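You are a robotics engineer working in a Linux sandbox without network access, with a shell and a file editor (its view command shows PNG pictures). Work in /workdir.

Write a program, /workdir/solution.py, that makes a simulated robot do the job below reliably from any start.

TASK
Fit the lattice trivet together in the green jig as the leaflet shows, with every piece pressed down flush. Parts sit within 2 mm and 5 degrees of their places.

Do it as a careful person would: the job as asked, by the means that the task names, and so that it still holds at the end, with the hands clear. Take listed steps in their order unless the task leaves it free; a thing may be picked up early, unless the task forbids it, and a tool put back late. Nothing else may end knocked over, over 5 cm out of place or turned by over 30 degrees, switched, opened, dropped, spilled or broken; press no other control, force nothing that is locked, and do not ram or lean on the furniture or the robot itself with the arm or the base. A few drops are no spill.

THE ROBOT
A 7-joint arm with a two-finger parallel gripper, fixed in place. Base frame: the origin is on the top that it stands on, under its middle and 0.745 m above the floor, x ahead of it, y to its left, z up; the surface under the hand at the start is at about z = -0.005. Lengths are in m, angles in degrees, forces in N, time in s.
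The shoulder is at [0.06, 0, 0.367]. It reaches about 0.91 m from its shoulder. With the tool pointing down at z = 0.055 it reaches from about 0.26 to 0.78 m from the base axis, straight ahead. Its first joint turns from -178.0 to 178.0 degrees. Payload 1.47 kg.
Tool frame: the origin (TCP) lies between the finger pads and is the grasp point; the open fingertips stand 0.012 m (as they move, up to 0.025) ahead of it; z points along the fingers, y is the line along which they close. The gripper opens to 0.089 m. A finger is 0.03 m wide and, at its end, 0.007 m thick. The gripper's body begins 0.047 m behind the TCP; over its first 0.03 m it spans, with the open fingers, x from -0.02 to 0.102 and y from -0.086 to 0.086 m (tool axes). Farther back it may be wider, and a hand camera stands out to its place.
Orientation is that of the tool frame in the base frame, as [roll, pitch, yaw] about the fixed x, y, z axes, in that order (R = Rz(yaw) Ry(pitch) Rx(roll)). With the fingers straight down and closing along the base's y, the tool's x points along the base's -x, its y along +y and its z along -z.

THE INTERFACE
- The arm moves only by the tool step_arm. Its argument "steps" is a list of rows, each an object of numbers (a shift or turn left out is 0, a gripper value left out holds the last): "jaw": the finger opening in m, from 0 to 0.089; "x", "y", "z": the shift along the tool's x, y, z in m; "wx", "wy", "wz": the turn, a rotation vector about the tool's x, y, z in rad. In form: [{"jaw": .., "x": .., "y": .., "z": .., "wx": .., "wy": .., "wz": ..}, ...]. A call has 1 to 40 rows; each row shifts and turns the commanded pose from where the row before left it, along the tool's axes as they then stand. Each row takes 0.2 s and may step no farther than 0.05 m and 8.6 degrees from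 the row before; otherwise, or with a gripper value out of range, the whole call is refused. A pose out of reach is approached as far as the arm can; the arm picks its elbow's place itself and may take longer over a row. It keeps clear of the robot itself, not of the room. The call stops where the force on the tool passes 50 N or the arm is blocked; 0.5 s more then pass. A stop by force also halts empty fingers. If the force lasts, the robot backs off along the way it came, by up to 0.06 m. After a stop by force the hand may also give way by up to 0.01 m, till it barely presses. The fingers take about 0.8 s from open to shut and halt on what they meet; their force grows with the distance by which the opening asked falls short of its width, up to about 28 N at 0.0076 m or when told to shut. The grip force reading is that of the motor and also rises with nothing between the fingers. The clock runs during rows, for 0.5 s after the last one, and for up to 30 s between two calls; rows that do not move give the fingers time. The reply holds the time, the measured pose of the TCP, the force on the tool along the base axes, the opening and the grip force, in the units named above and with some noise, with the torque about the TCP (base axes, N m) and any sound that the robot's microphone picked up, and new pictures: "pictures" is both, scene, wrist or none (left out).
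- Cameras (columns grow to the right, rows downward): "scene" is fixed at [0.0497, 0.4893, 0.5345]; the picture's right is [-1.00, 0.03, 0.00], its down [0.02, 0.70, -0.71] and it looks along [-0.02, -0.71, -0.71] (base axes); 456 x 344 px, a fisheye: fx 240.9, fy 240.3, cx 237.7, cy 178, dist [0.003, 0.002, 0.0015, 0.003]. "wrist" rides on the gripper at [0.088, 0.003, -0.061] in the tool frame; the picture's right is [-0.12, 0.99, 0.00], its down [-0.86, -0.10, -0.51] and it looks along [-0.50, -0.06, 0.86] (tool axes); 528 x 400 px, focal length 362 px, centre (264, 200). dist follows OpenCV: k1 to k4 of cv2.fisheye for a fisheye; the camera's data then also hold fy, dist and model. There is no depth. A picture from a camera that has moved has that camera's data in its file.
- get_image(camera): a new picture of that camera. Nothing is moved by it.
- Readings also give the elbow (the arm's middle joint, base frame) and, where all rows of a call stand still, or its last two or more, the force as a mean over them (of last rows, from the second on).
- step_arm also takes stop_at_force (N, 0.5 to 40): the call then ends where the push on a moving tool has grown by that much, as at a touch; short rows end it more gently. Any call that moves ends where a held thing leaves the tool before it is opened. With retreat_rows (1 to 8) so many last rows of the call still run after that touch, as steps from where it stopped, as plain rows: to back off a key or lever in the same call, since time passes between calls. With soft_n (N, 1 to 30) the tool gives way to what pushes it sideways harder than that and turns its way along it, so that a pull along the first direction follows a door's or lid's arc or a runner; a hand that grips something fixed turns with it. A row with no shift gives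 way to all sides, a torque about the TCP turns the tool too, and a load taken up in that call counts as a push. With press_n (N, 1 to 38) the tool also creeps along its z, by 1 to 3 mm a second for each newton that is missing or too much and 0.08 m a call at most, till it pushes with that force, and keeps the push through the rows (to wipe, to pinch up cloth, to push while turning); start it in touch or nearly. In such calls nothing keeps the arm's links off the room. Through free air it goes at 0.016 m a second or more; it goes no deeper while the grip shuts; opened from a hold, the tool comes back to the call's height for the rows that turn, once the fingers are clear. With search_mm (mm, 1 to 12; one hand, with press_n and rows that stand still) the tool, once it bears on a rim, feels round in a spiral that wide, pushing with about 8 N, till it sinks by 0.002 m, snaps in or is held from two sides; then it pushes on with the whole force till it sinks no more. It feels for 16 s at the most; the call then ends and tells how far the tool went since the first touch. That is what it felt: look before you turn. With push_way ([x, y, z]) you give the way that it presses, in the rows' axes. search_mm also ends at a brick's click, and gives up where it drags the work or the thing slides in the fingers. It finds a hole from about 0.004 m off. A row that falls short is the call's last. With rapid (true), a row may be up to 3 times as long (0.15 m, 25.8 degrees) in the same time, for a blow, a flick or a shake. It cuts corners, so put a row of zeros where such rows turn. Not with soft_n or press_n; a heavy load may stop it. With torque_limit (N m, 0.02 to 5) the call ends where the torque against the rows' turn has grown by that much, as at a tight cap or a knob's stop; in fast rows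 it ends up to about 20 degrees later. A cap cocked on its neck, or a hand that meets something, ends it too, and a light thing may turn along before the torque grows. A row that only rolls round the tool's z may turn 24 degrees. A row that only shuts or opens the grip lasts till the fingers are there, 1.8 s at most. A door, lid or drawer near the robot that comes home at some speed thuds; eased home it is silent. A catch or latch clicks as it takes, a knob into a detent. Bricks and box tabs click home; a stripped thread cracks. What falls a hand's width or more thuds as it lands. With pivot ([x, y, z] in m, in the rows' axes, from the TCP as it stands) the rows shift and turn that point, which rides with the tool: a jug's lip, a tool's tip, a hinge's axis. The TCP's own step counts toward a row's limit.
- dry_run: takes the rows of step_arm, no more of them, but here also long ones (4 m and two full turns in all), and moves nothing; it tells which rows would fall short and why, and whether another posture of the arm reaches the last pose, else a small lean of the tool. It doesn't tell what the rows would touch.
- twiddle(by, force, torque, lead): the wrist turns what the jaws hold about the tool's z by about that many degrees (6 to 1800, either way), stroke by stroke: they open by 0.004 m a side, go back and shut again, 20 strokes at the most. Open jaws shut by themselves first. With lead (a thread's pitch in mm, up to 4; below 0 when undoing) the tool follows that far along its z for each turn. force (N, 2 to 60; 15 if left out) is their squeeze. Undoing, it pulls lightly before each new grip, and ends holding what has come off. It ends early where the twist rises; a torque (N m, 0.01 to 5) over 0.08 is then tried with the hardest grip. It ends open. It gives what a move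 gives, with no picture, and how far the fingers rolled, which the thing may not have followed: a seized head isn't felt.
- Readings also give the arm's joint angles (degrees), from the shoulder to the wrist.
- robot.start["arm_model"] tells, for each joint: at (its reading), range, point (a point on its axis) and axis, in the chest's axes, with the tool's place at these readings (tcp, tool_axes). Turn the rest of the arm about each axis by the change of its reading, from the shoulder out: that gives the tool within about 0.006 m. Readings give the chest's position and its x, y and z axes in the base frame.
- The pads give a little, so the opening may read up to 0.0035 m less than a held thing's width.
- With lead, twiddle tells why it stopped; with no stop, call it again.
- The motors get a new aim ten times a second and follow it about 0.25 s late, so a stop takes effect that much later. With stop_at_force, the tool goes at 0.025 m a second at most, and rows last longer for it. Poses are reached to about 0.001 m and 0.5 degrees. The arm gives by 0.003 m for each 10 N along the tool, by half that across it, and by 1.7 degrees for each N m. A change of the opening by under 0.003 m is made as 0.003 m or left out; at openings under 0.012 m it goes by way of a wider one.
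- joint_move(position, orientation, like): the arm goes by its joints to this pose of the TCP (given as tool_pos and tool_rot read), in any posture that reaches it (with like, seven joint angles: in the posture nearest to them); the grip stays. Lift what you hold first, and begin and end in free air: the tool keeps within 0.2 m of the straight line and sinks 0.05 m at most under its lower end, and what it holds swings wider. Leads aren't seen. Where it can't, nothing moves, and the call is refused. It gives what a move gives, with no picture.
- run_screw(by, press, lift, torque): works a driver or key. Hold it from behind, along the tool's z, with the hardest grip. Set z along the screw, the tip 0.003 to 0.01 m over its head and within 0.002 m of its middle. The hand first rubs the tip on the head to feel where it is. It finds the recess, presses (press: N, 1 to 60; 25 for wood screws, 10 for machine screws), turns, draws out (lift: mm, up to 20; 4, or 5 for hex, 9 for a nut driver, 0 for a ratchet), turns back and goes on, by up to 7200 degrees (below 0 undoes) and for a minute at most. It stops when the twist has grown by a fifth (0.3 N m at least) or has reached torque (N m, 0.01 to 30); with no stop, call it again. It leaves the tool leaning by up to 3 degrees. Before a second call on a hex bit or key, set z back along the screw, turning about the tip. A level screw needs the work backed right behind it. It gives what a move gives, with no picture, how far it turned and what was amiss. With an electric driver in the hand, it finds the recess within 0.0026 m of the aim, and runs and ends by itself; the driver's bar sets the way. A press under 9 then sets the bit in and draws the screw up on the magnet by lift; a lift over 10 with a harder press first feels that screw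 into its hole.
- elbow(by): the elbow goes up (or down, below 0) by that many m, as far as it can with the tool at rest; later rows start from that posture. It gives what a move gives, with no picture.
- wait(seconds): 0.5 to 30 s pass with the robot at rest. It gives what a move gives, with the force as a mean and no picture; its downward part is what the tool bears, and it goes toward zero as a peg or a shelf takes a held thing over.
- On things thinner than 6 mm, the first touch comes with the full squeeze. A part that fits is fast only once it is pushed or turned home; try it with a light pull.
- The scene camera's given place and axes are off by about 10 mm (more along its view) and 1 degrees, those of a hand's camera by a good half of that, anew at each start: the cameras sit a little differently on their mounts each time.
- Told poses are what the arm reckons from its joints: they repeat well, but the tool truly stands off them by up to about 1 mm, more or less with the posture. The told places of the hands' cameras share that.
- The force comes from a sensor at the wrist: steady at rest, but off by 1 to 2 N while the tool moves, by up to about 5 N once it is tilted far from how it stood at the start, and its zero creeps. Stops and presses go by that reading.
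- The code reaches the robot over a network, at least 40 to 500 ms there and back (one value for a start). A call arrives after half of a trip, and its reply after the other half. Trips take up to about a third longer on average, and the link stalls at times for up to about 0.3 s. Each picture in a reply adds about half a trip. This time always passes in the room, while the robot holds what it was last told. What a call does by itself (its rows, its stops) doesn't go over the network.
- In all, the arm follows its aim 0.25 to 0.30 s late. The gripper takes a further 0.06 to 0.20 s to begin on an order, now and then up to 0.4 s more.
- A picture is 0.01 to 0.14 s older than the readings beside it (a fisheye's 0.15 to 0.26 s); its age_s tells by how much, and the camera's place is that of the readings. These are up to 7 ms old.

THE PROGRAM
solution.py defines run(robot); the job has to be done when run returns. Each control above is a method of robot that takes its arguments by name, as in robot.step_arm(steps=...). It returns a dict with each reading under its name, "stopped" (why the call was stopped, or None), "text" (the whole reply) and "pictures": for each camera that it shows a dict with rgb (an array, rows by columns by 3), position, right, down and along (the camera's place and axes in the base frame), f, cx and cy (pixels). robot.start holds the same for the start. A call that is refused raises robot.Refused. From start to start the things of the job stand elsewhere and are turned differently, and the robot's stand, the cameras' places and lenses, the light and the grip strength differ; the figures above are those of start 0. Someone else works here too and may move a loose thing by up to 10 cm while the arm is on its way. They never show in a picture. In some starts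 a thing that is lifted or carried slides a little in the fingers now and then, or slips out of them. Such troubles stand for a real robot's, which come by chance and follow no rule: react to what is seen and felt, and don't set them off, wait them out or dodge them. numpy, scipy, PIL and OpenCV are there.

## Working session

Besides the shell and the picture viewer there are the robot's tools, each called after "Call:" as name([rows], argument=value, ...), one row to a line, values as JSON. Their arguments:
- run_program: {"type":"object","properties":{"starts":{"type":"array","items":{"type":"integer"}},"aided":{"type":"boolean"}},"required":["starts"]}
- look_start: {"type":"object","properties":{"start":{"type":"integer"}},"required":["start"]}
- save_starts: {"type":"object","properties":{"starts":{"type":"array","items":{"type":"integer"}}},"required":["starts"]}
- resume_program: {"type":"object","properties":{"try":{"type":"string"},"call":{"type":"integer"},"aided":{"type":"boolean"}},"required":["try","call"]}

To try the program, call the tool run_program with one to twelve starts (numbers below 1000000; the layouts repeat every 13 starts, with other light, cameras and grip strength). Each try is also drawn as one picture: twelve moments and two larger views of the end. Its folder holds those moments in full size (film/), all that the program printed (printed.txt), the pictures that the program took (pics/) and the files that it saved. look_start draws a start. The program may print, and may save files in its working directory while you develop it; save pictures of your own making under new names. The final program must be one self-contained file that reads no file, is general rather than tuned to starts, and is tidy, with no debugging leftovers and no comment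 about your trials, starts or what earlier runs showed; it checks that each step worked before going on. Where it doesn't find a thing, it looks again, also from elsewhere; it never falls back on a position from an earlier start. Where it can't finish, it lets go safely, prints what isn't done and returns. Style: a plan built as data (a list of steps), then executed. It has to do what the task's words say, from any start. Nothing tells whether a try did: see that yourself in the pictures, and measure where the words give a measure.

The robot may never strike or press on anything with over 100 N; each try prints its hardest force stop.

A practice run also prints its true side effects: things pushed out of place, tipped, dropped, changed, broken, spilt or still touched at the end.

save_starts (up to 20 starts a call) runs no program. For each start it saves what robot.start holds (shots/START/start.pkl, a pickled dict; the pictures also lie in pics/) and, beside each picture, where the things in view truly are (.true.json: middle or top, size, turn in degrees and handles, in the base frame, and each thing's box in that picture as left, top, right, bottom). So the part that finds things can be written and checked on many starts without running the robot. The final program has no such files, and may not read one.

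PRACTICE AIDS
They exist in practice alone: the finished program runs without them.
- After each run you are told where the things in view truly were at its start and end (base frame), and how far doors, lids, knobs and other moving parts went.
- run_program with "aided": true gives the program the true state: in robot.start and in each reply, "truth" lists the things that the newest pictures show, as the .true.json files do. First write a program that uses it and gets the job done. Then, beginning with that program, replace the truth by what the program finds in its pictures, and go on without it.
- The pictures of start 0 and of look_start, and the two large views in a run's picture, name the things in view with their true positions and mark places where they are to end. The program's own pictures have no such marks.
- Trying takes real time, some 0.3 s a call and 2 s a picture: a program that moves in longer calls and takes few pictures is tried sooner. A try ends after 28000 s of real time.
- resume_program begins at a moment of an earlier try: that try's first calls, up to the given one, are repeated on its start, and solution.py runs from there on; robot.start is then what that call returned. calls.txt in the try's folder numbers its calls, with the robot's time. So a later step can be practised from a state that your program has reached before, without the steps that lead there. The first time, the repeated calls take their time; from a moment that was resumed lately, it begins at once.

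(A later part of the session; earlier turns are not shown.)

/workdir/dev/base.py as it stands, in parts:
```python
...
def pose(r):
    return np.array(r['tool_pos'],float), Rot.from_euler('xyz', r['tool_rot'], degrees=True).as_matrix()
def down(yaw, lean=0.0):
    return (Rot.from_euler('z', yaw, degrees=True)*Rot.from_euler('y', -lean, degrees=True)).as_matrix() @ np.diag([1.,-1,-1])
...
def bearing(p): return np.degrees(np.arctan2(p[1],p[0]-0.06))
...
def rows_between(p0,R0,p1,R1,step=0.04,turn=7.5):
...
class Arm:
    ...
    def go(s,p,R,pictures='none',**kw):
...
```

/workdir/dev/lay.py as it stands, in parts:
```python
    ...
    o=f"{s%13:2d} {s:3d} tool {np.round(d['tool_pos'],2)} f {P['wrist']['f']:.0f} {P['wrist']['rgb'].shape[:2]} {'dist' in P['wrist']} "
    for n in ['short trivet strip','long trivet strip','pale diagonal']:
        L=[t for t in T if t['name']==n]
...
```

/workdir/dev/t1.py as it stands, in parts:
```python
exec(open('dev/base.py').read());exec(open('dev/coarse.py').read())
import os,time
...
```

View /workdir/pics/m.png

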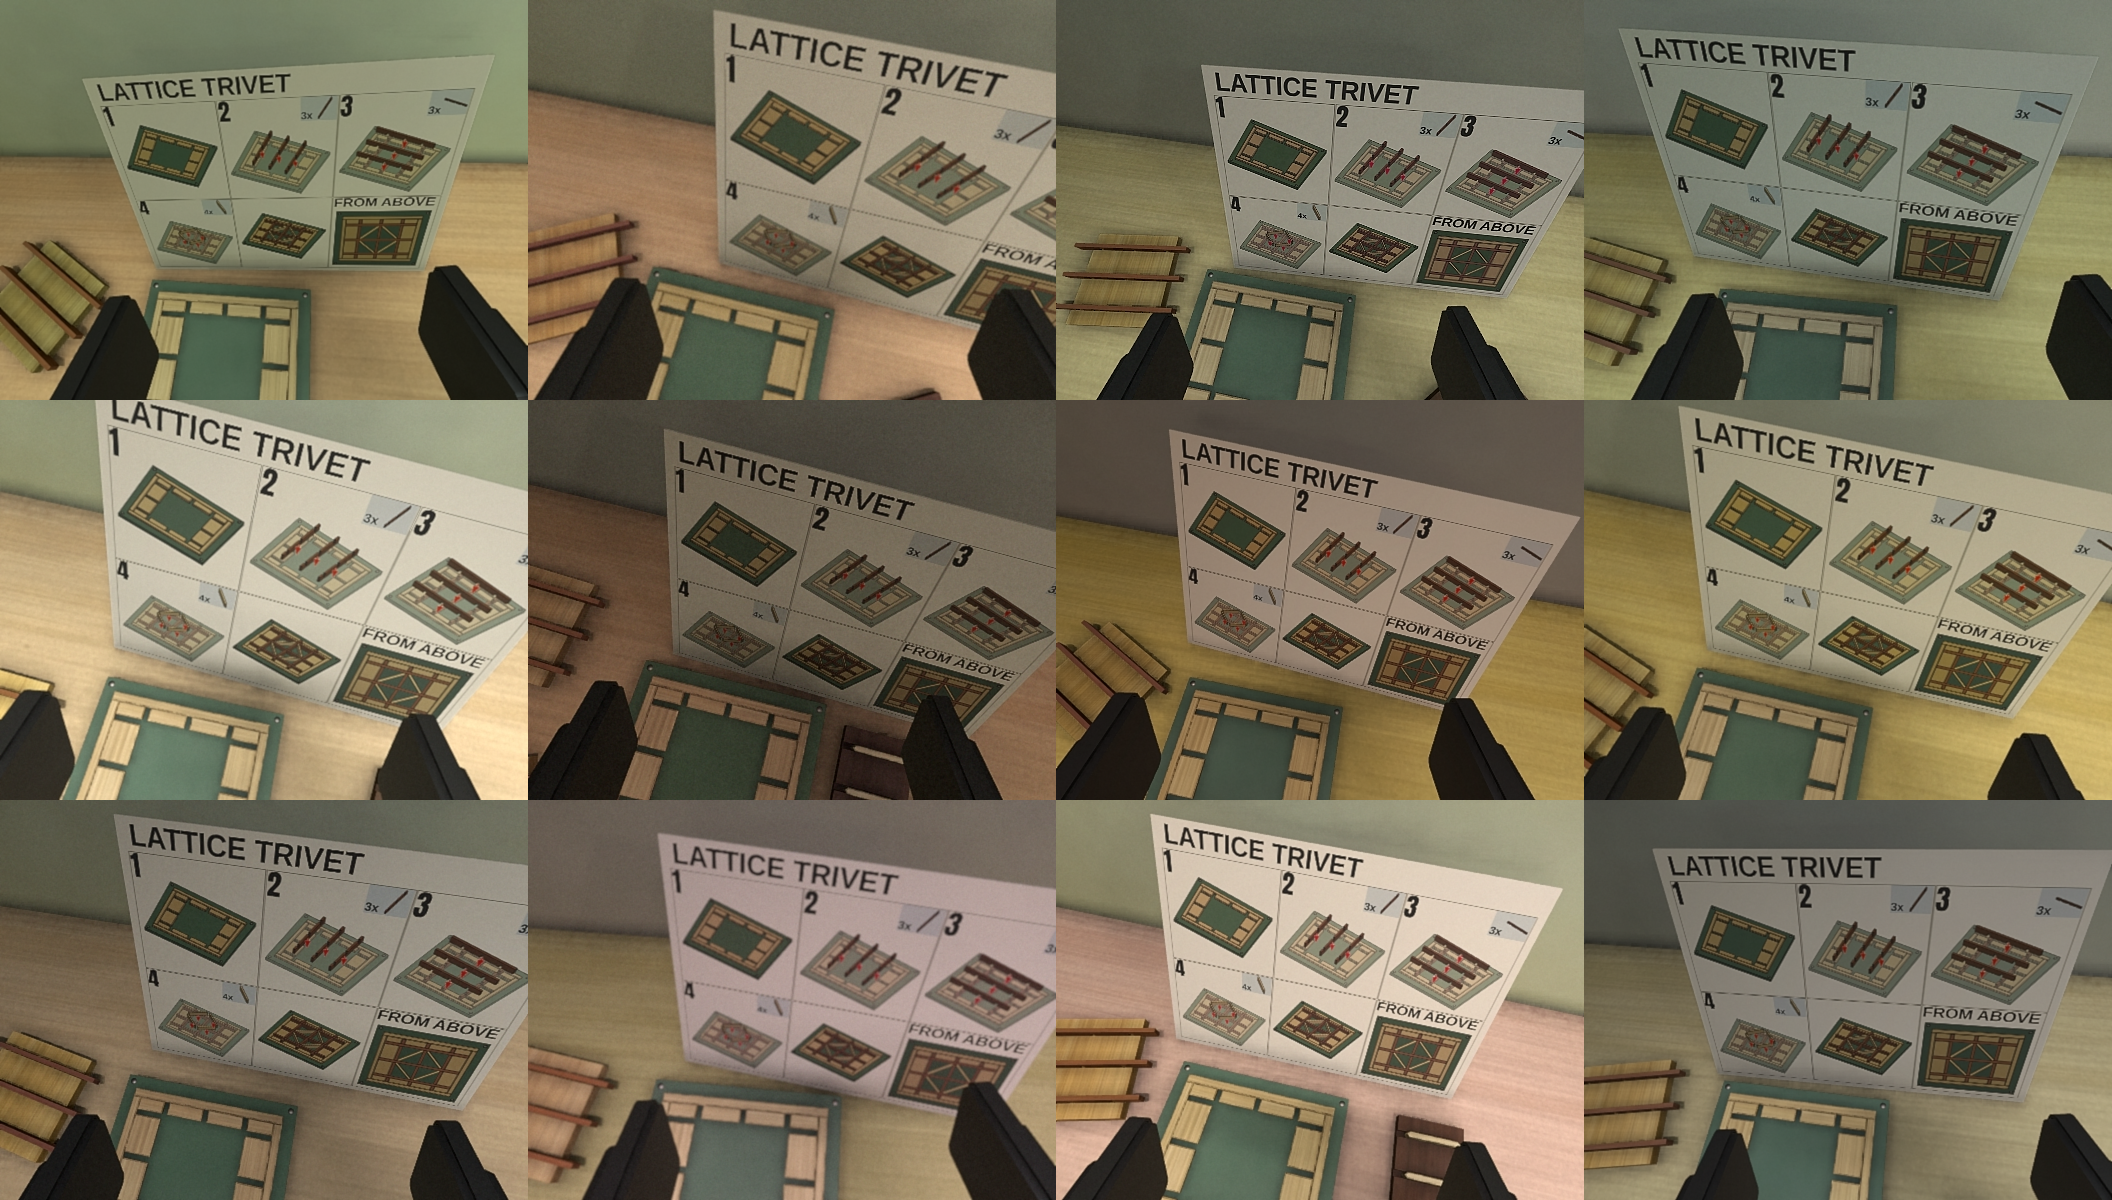

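View /workdir/pics/m2.png

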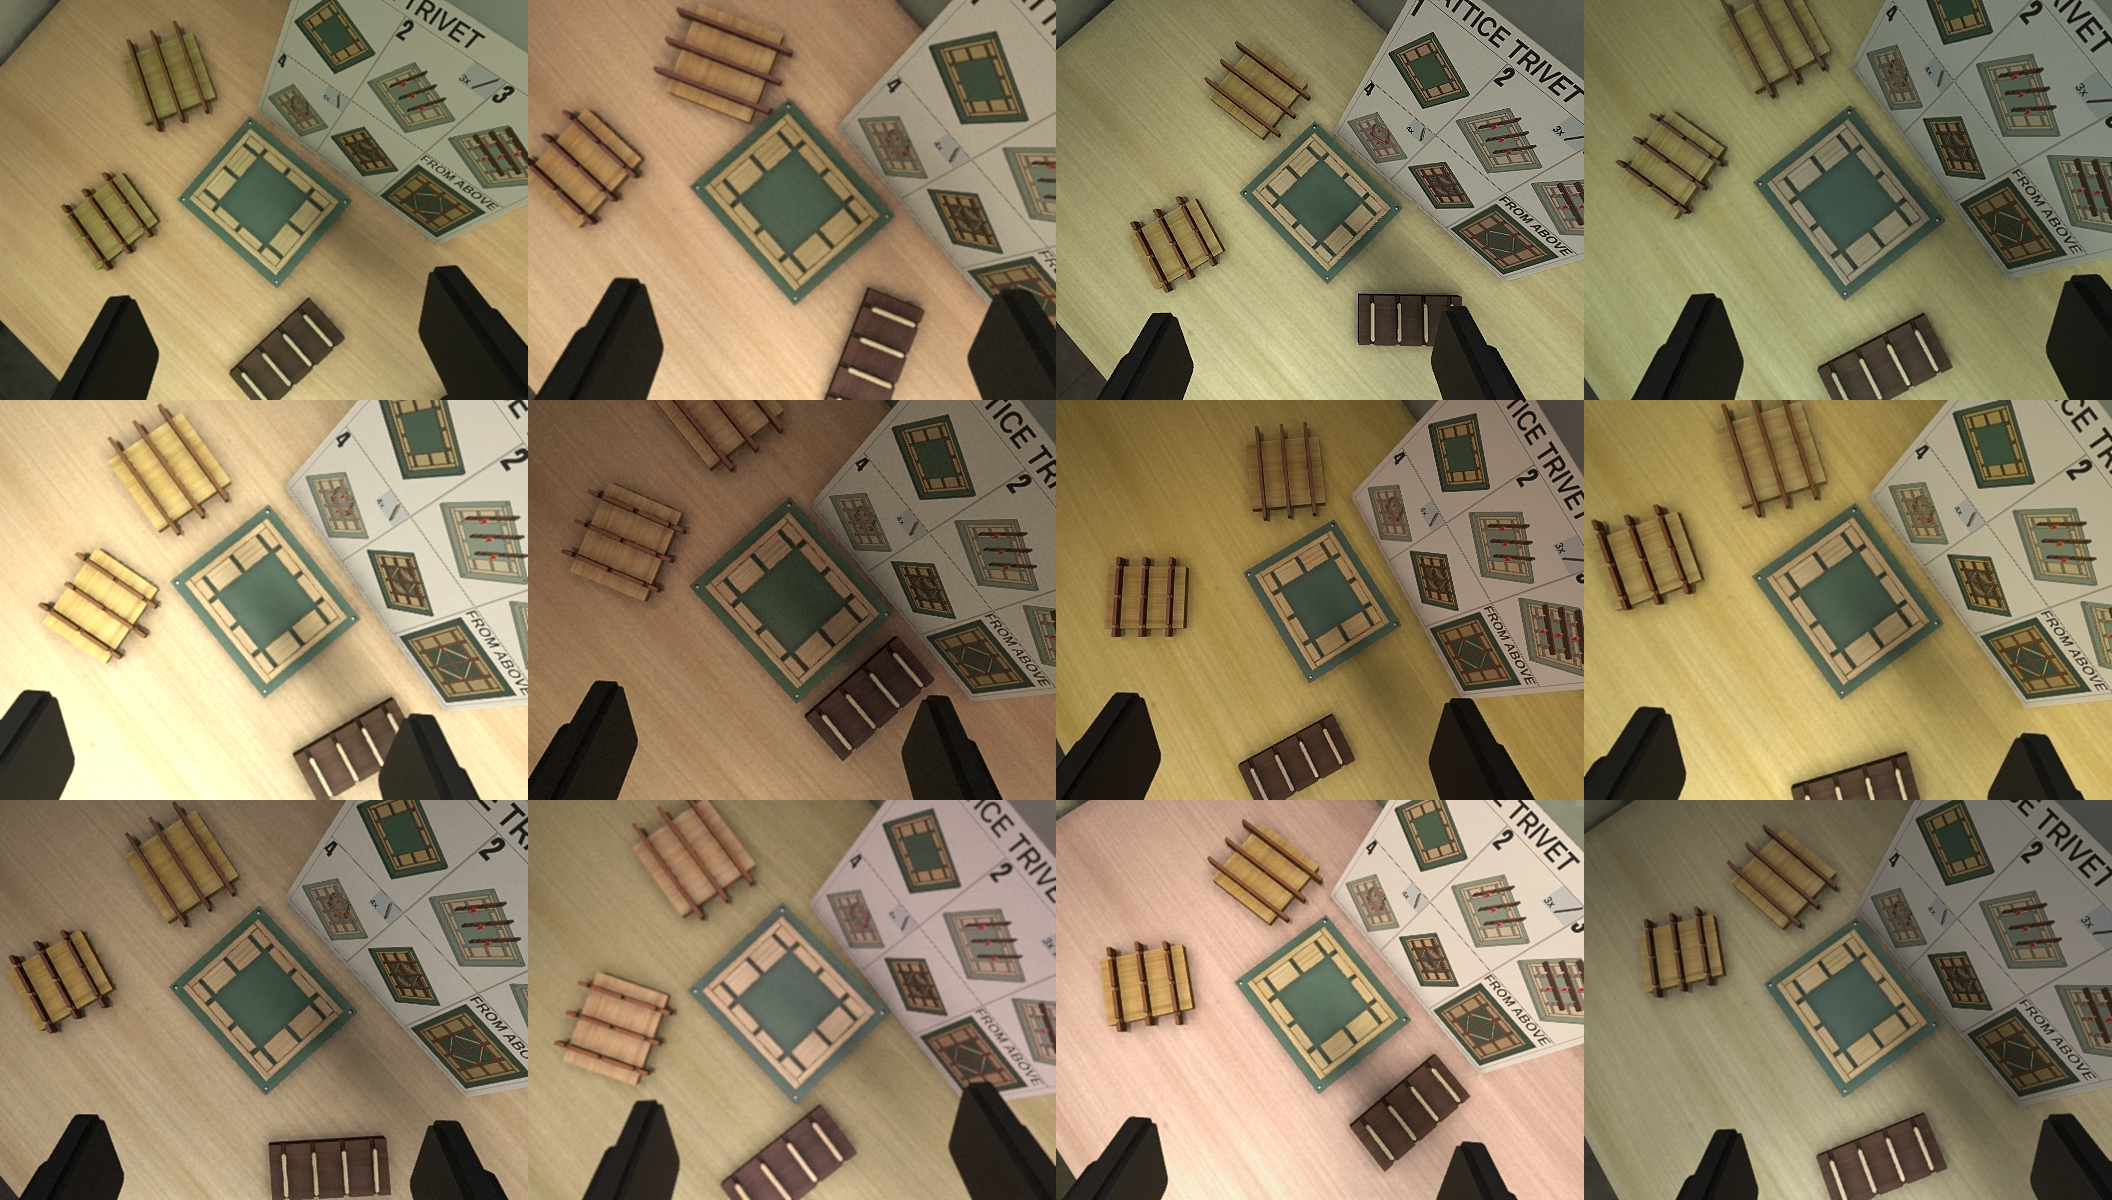

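```bash
cd /workdir; python3 - <<'EOF'
exec(open('dev/base.py').read())
np.set_printoptions(suppress=True,precision=4)
D=[pickle.load(open(f'data/survey{s}.pkl','rb')) for s in range(13)]
for d in D:
    r=d['start'];p,R=pose(r);w=r['pictures']['wrist']
    print(R.T@(w['position']-p),R.T@w['along'],R.T@w['right'],w['f'],w['cx'],w['cy'])
def c(s,k,x,y): return cv2.resize(D[s]['log'][k]['pictures']['wrist']['rgb'][y:y+110,x:x+150],None,fx=4,fy=4,interpolation=cv2.INTER_NEAREST)
m=np.vstack([np.hstack([c(0,7,220,10),c(0,7,200,290),c(0,11,240,70)]),np.hstack([c(10,7,180,10),c(6,7,180,10),c(0,10,240,80)])])
cv2.imwrite('pics/m.png',m[:,:,::-1])
EOF
```

```text
[ 0.0875  0.0017 -0.0607] [-0.5043 -0.0638  0.8611] [-0.1199  0.9928  0.0033] 362.5 264.0 200.0
[ 0.0858  0.0025 -0.0602] [-0.492  -0.0506  0.8692] [-0.114   0.9934 -0.0068] 309.2 264.0 200.0
[ 0.0888  0.0007 -0.058 ] [-0.5638 -0.0232  0.8256] [0.0034 0.9996 0.0304] 365.9 264.0 200.0
[ 0.0904  0.0025 -0.0578] [-0.4786  0.0007  0.8781] [-0.025   0.9996 -0.0144] 304.9 264.0 200.0
[ 0.0866 -0.0021 -0.0589] [-0.5092 -0.0542  0.859 ] [-0.0972  0.9952  0.0051] 366.2 264.0 200.0
[ 0.0874 -0.0028 -0.0608] [-0.5372  0.0631  0.8411] [ 0.1023  0.9948 -0.0092] 367.3 264.0 200.0
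[ 0.0884 -0.0014 -0.0586] [-0.5696  0.0516  0.8203] [ 0.076   0.9971 -0.0099] 362.3 264.0 200.0
[ 0.0853  0.0043 -0.06  ] [-0.4863  0.0262  0.8734] [ 0.0294  0.9994 -0.0136] 326.3 264.0 200.0
[ 0.0864 -0.0021 -0.057 ] [-0.5285  0.0236  0.8486] [0.0753 0.9969 0.0192] 362.3 264.0 200.0
[ 0.0917  0.0013 -0.0574] [-0.5277 -0.053   0.8478] [-0.0244  0.9986  0.0473] 361.2 264.0 200.0
[ 0.0935 -0.0047 -0.0594] [-0.4999 -0.0037  0.8661] [-0.0517  0.9984 -0.0255] 361.9 264.0 200.0
[ 0.0894 -0.0012 -0.0574] [-0.4423  0.0091  0.8968] [0.0756 0.9968 0.0271] 320.6 264.0 200.0
[ 0.0935 -0.0081 -0.0617] [-0.4484 -0.0588  0.8919] [-0.0807  0.9964  0.0251] 334.3 264.0 200.0
```

View /workdir/pics/m.png

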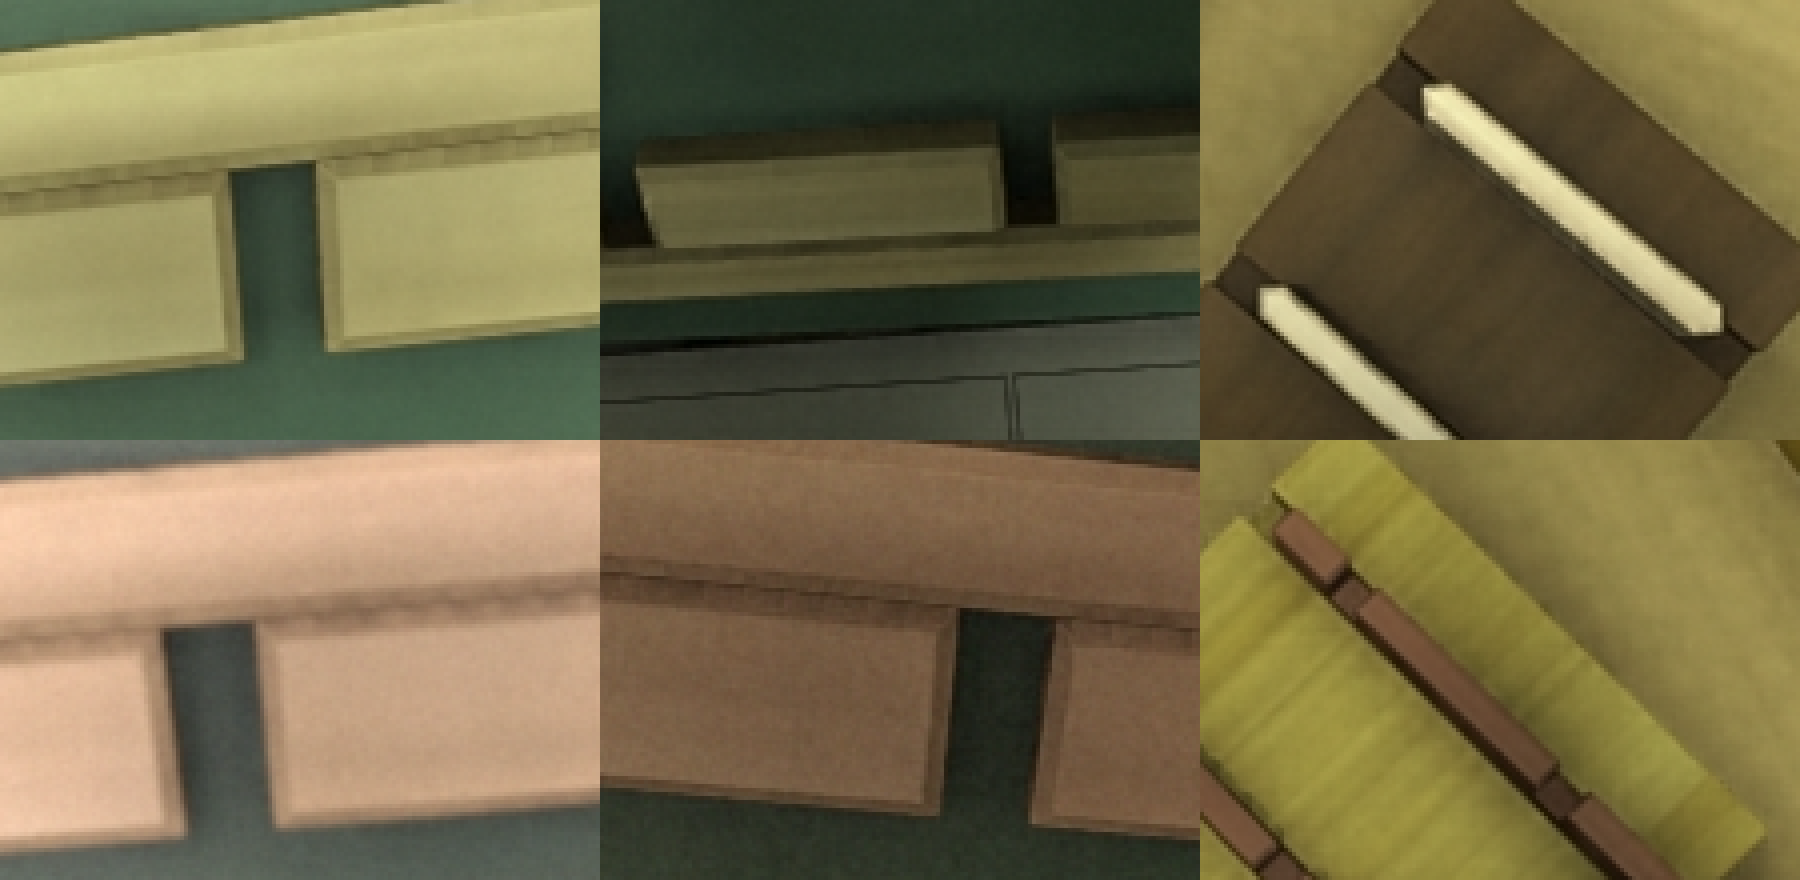

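```bash
cd /workdir; cat > dev/geo.py <<'EOF'
exec(open('dev/base.py').read());exec(open('dev/coarse.py').read())
import sys
from scipy.optimize import least_squares
from scipy.ndimage import map_coordinates, gaussian_filter1d
np.set_printoptions(suppress=True,precision=2,linewidth=200)
names='P w A B Ao Bo hf'.split()
G0=np.array([53.3,3.4,90.2,71.8,100.5,82,0.0])*1e-3
def segs(g):
    P,w,A,B,Ao,Bo,hf=g;S=[]
    for swap,(a,b,ao,bo) in enumerate(((A,B,Ao,Bo),(B,A,Bo,Ao))):
        L=[((ao,0),(ao,bo),(1,0),hf,20),((P+w,w),(P+w,P-w),(-1,0),0,12),((P+w,P+w),(P+w,b),(-1,0),0,4 if not swap else 8),
           ((P+w,w),(a,w),(0,-1),0,8 if not swap else 4),((P+w,P-w),(a,P-w),(0,1),0,8 if not swap else 4),
           ((a,-w),(a,w),(-1,0),hf,1),((a,P-w),(a,P+w),(-1,0),hf,1)]
        for p,q,n,z,k in L:
            for sx in (1,-1):
                for sy in (1,-1):
                    for t in (np.arange(k)+1)/(k+1):
                        x=(np.array(p)*(1-t)+np.array(q)*t)*[sx,sy];m=np.array(n)*[sx,sy]
                        if swap: x=x[::-1];m=m[::-1]
                        S.append([*x,z,*m,0])
    return np.array(S)
B0=segs(G0*0);BD=np.array([segs(np.eye(len(G0))[i])-B0 for i in range(len(G0))])
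def model(g): S=B0+np.tensordot(g,BD,1);return S[:,:3],S[:,3:]
def cam(w,he):
    R=np.array([w['right'],w['down'],w['along']]).T
    return w['position']+R@he[:3],R@Rot.from_rotvec(he[3:6]).as_matrix()
def pr(w,c,R,X,k):
    d=(X-c)@R;n=d[:,:2]/d[:,2:];n=n*(1+k[0]+k[1]*(n**2).sum(1,keepdims=True))
    return n*w['f']+[w['cx']-.5,w['cy']-.5]
def edges(img,u,n,rng):
    t=np.arange(-rng-3,rng+3.01,0.5);tan=n[:,::-1]*[1,-1]
    pts=u[:,None,None]+t[None,:,None,None]*n[:,None,None]+np.array([-1.5,-.5,.5,1.5])[None,None,:,None]*tan[:,None,None]
    pf=map_coordinates(img,[pts[...,1],pts[...,0]],order=1,mode='nearest').mean(2)
    g=-gaussian_filter1d(pf,1.4,axis=1,order=1)
    j=g[:,6:-6].argmax(1)+6;i=np.arange(len(u))
    a,b,c=g[i,j-1],g[i,j],g[i,j+1]
    off=t[j]+0.25*(a-c)/np.minimum(a-2*b+c,-1e-6)
    ok=(b>=a)&(b>=c)&(pf[i,j-4]>1.3*pf[i,j+4]+3)
    return off,ok
def fit(s,free_k=False,show=False):
    d=pickle.load(open(f'data/survey{s}.pkl','rb'));W=[d['log'][k]['pictures']['wrist'] for k in (0,2,3,4,5,6,7,8)]
    Ls=[t['size'][0] for t in d['log'][0]['truth'] if t['name'].startswith('long triv')][0]
    zt=[t['foot_top_z'][0] for t in d['log'][0]['truth'] if 'holder' in t['name']][0]
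    f=d['jig'];nv=len(W)
    x=np.r_[f[1],f[2],0.005,np.radians(f[3]),G0*Ls/0.179,np.zeros(8+6*nv)];ng=4+len(G0)
    def world(x):
        P,N=model(x[4:ng]);R=Rot.from_euler('z',x[3]).as_matrix();return P@R.T+x[:3],N@R.T
    def view(x,i): return cam(W[i],x[ng:ng+6]+x[ng+8+6*i:ng+14+6*i])
    for it,(rng,vs) in enumerate([(6,1),(4,1),(2,1),(8,2),(3,2),(8,3),(4,3),(8,6),(4,6),(3,6),(8,8),(4,8),(2,8),(2,8)]):
        X,N=world(x);M=[];k=x[ng+6:ng+8]
        for i in range(vs):
            w=W[i];c,R=view(x,i);u=pr(w,c,R,X,k);T=np.cross(N,[0,0,1]);t=pr(w,c,R,X+1e-3*T,k)-u;n=t[:,::-1]*[1,-1];n/=np.linalg.norm(n,axis=1)[:,None]
            n*=np.sign(((pr(w,c,R,X+1e-3*N,k)-u)*n).sum(1))[:,None]
            sl=((X-c)*N).sum(1)/(c[2]-X[:,2])
            off,ok=edges(w['rgb'][...,0].astype(float),u,n,rng)
            ok&=(u>6).all(1)&(u<[522,394]).all(1)&(sl<0.9)&(sl>(-0.05 if it>8 else -1))
            ok&=~((u[:,1]>260)&((u[:,0]<190)|(u[:,0]>360)))
            M.append((ok,(u+off[:,None]*n)[ok],n[ok]))
        def res(x,parts=False):
            X,N=world(x);r=[]
            for i,(ok,m,n) in enumerate(M): r.append(((pr(W[i],*view(x,i),X[ok],x[ng+6:ng+8])-m)*n).sum(1))
            if parts: return r
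            r=np.concatenate(r);sc=max(0.3,rng/4);r=np.sign(r)*sc*np.sqrt(np.log1p((r/sc)**2))/0.4
            g=x[4:ng]
            return np.r_[r,(g-G0*g[0]/G0[0])/(0.002 if it>8 else 1e-5),(x[2]-0.005)/0.01,x[ng:ng+6]/np.repeat([.006,.01],3),x[ng+6:ng+8]/(0.05 if free_k and it>9 else 1e-5),x[ng+8:]/np.tile(np.repeat([.0003,.001],3),nv)]
        x=least_squares(res,x,x_scale=0.001,max_nfev=15).x
    r=res(x,True);g=x[4:ng]*1e3
    print(s,'L',Ls,'z-zt %.1f'%((x[2]-zt)*1e3),'P %.2f'%g[0],'L/P %.3f'%(Ls*1e3/g[0]),g[1:]/g[0]*52,'he',x[ng:ng+3]*1e3,np.degrees(x[ng+3:ng+6]),'k',x[ng+6:ng+8]*100,'mad',np.array([np.median(abs(q)) for q in r]))
    if show: print(x[ng+8:].reshape(-1,6)*1e3)
    return x
if __name__=='__main__':
    for s in range(13): fit(s,show=s<1)
    for s in range(0,13,2): fit(s,True)
EOF
time python3 dev/geo.py
```

```text
Traceback (most recent call last):
  File "/workdir/dev/geo.py", line 72, in <module>
    for s in range(13): fit(s,show=s<1)
                        ~~~^^^^^^^^^^^^
  File "/workdir/dev/geo.py", line 43, in fit
    zt=[t['foot_top_z'][0] for t in d['log'][0]['truth'] if 'holder' in t['name']][0]
       ~~~~~~~~~~~~~~~~~~~~~~~~~~~~~~~~~~~~~~~~~~~~~~~~~~~~~~~~~~~~~~~~~~~~~~~~~~~^^^
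IndexError: list index out of range

real	0m0.446s
user	0m0.541s
sys	0m0.070s
```

```bash
cd /workdir; sed -i "s/for t in d\['log'\]\[0\]\['truth'\] if 'holder'/for r in d['log'] for t in r['truth'] if 'holder'/" dev/geo.py; time OMP_NUM_THREADS=1 python3 dev/geo.py
```

```text
0 L 0.179 z-zt 16.4 P 52.70 L/P 3.397 [ 3.42 88.44 70.46 98.48 80.52 -0.02] he [ -0.25   2.61 -15.76] [ 0.21 -0.77  0.07] k [-0. -0.] mad [0.1  0.1  0.08 0.05 0.08 0.12 0.09 0.06]
[[-0.03 -0.   -0.11 -0.16 -0.05 -0.22]
 [ 0.02  0.07  0.03 -0.21 -0.14  0.05]
 [ 0.18 -0.01  0.04  0.21 -0.42 -0.33]
 [-0.09 -0.21  0.12  0.81  0.03 -0.04]
 [-0.1   0.15  0.27  0.24  0.49 -0.03]
 [-0.    0.26  0.06  0.1  -0.37 -0.13]
 [ 0.   -0.06 -0.27 -0.83  0.08  0.23]
 [ 0.02 -0.19 -0.18 -0.13  0.25  0.5 ]]
1 L 0.18 z-zt 17.6 P 52.99 L/P 3.397 [ 3.44 88.43 70.43 98.49 80.48 -0.05] he [2.18 2.04 5.42] [ 0.02 -0.48  0.36] k [-0. -0.] mad [0.09 0.08 0.1  0.07 0.07 0.17 0.09 0.07]
2 L 0.179 z-zt 17.9 P 52.89 L/P 3.384 [ 3.36 88.37 70.28 98.56 80.54  0.03] he [-5.95  2.94  6.21] [ 0.78  0.11 -0.23] k [-0. -0.] mad [0.08 0.12 0.07 0.08 0.11 0.12 0.07 0.08]
3 L 0.172 z-zt 16.0 P 50.48 L/P 3.407 [ 3.55 88.53 70.44 98.49 80.48 -0.26] he [ 1.92 -2.99 -4.24] [-0.13 -0.19 -0.52] k [-0. -0.] mad [0.13 0.09 0.07 0.08 0.09 0.1  0.07 0.06]
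4 L 0.169 z-zt 15.8 P 49.78 L/P 3.395 [ 3.42 88.42 70.44 98.46 80.49  0.01] he [-0.93  2.87  3.02] [-0.4  -0.15 -0.96] k [-0. -0.] mad [0.12 0.08 0.06 0.05 0.06 0.1  0.06 0.06]
5 L 0.167 z-zt 16.7 P 49.31 L/P 3.387 [ 3.38 88.29 70.4  98.39 80.47  0.06] he [ 2.96 -3.02  5.36] [ 0.25 -0.51  0.16] k [-0.  0.] mad [0.1  0.13 0.09 0.1  0.09 0.09 0.12 0.1 ]
6 L 0.185 z-zt 17.2 P 54.48 L/P 3.396 [ 3.4  88.45 70.43 98.55 80.52 -0.01] he [-0.1  -5.07 -6.99] [ 0.11 -0.3  -0.02] k [-0. -0.] mad [0.1  0.1  0.08 0.1  0.06 0.1  0.06 0.07]
7 L 0.164 z-zt 16.0 P 48.26 L/P 3.398 [ 3.43 88.51 70.46 98.33 80.37  0.17] he [-0.38 -0.31  0.71] [ 0.49 -0.07 -0.13] k [-0. -0.] mad [0.13 0.09 0.06 0.09 0.07 0.07 0.09 0.09]
8 L 0.173 z-zt 15.8 P 50.87 L/P 3.401 [ 3.39 88.39 70.4  98.49 80.52  0.01] he [-1.44 -5.87  4.12] [-0.14  0.14  0.01] k [-0. -0.] mad [0.09 0.09 0.08 0.08 0.07 0.09 0.1  0.08]
9 L 0.167 z-zt 16.2 P 49.30 L/P 3.388 [ 3.47 88.49 70.4  98.49 80.55 -0.16] he [ 2.99 -2.26  0.62] [-0.05  0.76  0.21] k [-0. -0.] mad [0.11 0.09 0.08 0.06 0.1  0.09 0.11 0.09]
10 L 0.18 z-zt 14.0 P 53.85 L/P 3.343 [ 3.37 88.34 70.22 98.48 80.49  0.12] he [-0.63 -3.86 -8.09] [-0.28  0.5  -0.4 ] k [-0.  0.] mad [0.09 0.12 0.08 0.09 0.11 0.22 0.07 0.09]
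11 L 0.18 z-zt 17.8 P 52.98 L/P 3.397 [ 3.42 88.44 70.42 98.48 80.54 -0.1 ] he [ 1.28 -1.48  0.15] [-0.24 -0.04 -0.05] k [-0. -0.] mad [0.13 0.09 0.08 0.08 0.08 0.1  0.1  0.07]
12 L 0.174 z-zt 17.0 P 51.40 L/P 3.385 [ 3.43 88.51 70.38 98.52 80.53 -0.05] he [3.28 2.59 1.31] [0.88 0.37 0.04] k [-0. -0.] mad [0.07 0.09 0.12 0.07 0.08 0.1  0.09 0.06]
0 L 0.179 z-zt 16.6 P 52.85 L/P 3.387 [ 3.42 88.44 70.45 98.48 80.52  0.02] he [ -0.29   2.75 -15.92] [ 0.23 -0.76  0.07] k [-0.28 -0.13] mad [0.1  0.1  0.08 0.05 0.08 0.12 0.09 0.05]
2 L 0.179 z-zt 17.9 P 52.91 L/P 3.383 [ 3.36 88.37 70.28 98.56 80.54  0.04] he [-5.95  2.94  6.21] [ 0.78  0.11 -0.23] k [-0.04 -0.03] mad [0.08 0.12 0.07 0.08 0.1  0.12 0.07 0.08]
4 L 0.169 z-zt 15.9 P 49.88 L/P 3.388 [ 3.42 88.42 70.44 98.46 80.49  0.04] he [-0.96  2.98  2.9 ] [-0.38 -0.14 -0.97] k [-0.21 -0.1 ] mad [0.12 0.08 0.06 0.06 0.06 0.09 0.07 0.07]
6 L 0.185 z-zt 17.3 P 54.51 L/P 3.394 [ 3.4  88.45 70.43 98.55 80.52  0.01] he [-0.09 -5.04 -7.03] [ 0.11 -0.3  -0.02] k [-0.06 -0.03] mad [0.1  0.1  0.08 0.1  0.06 0.1  0.07 0.07]
8 L 0.173 z-zt 15.9 P 50.99 L/P 3.393 [ 3.39 88.39 70.4  98.49 80.52  0.05] he [-1.44 -5.81  3.97] [-0.13  0.14  0.01] k [-0.23 -0.1 ] mad [0.09 0.09 0.08 0.08 0.07 0.08 0.1  0.07]
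10 L 0.18 z-zt 14.2 P 54.11 L/P 3.327 [ 3.37 88.31 70.2  98.42 80.45  0.2 ] he [-0.68 -3.74 -8.67] [-0.25  0.51 -0.47] k [-0.39  0.41] mad [0.09 0.13 0.09 0.09 0.1  0.18 0.06 0.09]
12 L 0.174 z-zt 17.1 P 51.50 L/P 3.378 [ 3.43 88.5  70.37 98.52 80.52 -0.01] he [3.25 2.66 1.19] [0.9  0.37 0.03] k [-0.19 -0.07] mad [0.08 0.1  0.11 0.07 0.08 0.09 0.09 0.06]
real	0m34.111s
user	0m33.714s
sys	0m0.271s
```

```bash
cd /workdir; cat dev/base.py > solution.py; cat >> solution.py <<'EOF'
def run(robot):
    import sys; sys.stdout=open('out.txt','w');np.set_printoptions(suppress=True,precision=2)
    a=Arm(robot)
    b=bearing(a.last['tool_pos']);AX=np.array([0.06,0,0])
    j=a.last['joint angles'][6]
    a.last=robot.step_arm(steps=[dict(wz=float(-np.radians(j)/10))]*10)
    a.last=robot.elbow(by=0.2);print(a.last['joint angles'],a.last['clock'])
    J=np.array([0.488,-0.345,0])
    a.go(J+[0,0,0.2],down(4))
    a.last=robot.elbow(by=0.2);print(a.last['joint angles'],a.last['clock'])
    P=J+[0,0,0.06];R=down(4)
    a.go(P,R)
    def show(tag):
        p1,R1=pose(a.last);print(tag,(p1-P)*1e3,np.degrees(Rot.from_matrix(R.T@R1).as_rotvec()),a.last['stopped'],a.last['ft_force'],a.last['torque'],a.last['width'],a.last['grip_force'],a.last['clock'])
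    for i in range(3): a.last=robot.wait(seconds=0.5);show('wait')
    for i in range(4): a.last=robot.step_arm(steps=[{}]);show('zero')
    for i in range(6): a.last=robot.step_arm(steps=rows_between(*pose(a.last),P,R));show('corr')
    for i in range(6): a.last=robot.step_arm(steps=[dict(x=0.0003)]);show('x+.3')
    for i in range(6): a.last=robot.step_arm(steps=[dict(y=0.0003)]);show('y-.3')
    for i in range(4): a.last=robot.step_arm(steps=[dict(y=-0.0003)]);show('y+.3')
    for i in range(4): a.last=robot.step_arm(steps=[dict(wz=0.00175)]);show('wz.1')
    a.last=robot.step_arm(steps=[dict(jaw=0.02)],pictures='wrist');show('jaw')
    a.last=robot.step_arm(steps=[dict(jaw=0.0)],pictures='both');show('jaw')
    for st,F in ((0.005,4),(0.001,4)):
        a.last=robot.step_arm(steps=[dict(z=st)]*min(40,int(0.045/st)),stop_at_force=F);show('touch')
        a.last=robot.wait(seconds=0.5);show('wait')
        a.last=robot.step_arm(steps=[{}]*2);show('zero')
        a.last=robot.step_arm(steps=[{}]*2);show('zero')
        a.last=robot.step_arm(steps=[dict(z=0.002)]);show('z+2')
        a.last=robot.step_arm(steps=[{}]*2);show('zero')
        a.last=robot.step_arm(steps=[dict(z=-0.012)]);show('up')
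    a.last=robot.step_arm(steps=[{}]*5,press_n=30);show('press');print(a.last['text'])
    a.last=robot.wait(seconds=0.5);show('wait')
    a.last=robot.step_arm(steps=[dict(z=-0.03)]);show('up30')
    print(robot.dry_run(steps=[dict(x=0.1)]));print(robot.dry_run(steps=[dict(x=0.1),dict(x=0.3)]))
    r=robot.get_image(camera='wrist');print(r.keys(),r['text'])
    sys.stdout.flush()
EOF
```

```text
(no output)
```

Call:
run_program(starts=[0], aided=true)

```text
start 0: the program ran to its end; ended at 70 s after 60 calls; force stops 0; side effects: none; picture: runs/008_start0/film.png
truly, at the start (base frame, m): short trivet strip middle [0.699, -0.149, 0.014], turned -158.0 degrees; long trivet strip middle [0.712, -0.344, 0.014], turned 11.0 degrees; short trivet strip middle [0.716, -0.191, 0.014], turned -158.0 degrees; long trivet strip middle [0.72, -0.389, 0.014], turned 11.0 degrees; short trivet strip middle [0.71, -0.243, 0.014], turned -157.0 degrees; long trivet strip middle [0.729, -0.434, 0.014], turned 11.0 degrees; pale diagonal middle [0.311, -0.247, 0.014], turned -9.0 degrees; pale diagonal middle [0.303, -0.292, 0.014], turned -9.0 degrees; pale diagonal middle [0.296, -0.337, 0.014], turned -11.0 degrees; pale diagonal middle [0.289, -0.382, 0.014], turned 172.0 degrees; short strip holder middle [0.716, -0.191, 0.003], turned -158.0 degrees
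truly, at the end (base frame, m): short trivet strip middle [0.699, -0.149, 0.014], turned -158.0 degrees; long trivet strip middle [0.712, -0.344, 0.014], turned 11.0 degrees; short trivet strip middle [0.716, -0.191, 0.014], turned -158.0 degrees; long trivet strip middle [0.72, -0.389, 0.014], turned 11.0 degrees; short trivet strip middle [0.71, -0.243, 0.014], turned -157.0 degrees; long trivet strip middle [0.729, -0.434, 0.014], turned 11.0 degrees; pale diagonal middle [0.311, -0.247, 0.014], turned -9.0 degrees; pale diagonal middle [0.303, -0.292, 0.014], turned -9.0 degrees; pale diagonal middle [0.296, -0.337, 0.014], turned -11.0 degrees; pale diagonal middle [0.289, -0.382, 0.014], turned 172.0 degrees; diagonal holder middle [0.3, -0.315, 0.003], turned 171.0 degrees; leaflet middle [0.437, -0.553, 0.118], turned -175.0 degrees; long strip holder middle [0.72, -0.389, 0.003], turned -169.0 degrees; short strip holder middle [0.716, -0.191, 0.003], turned -158.0 degrees
```

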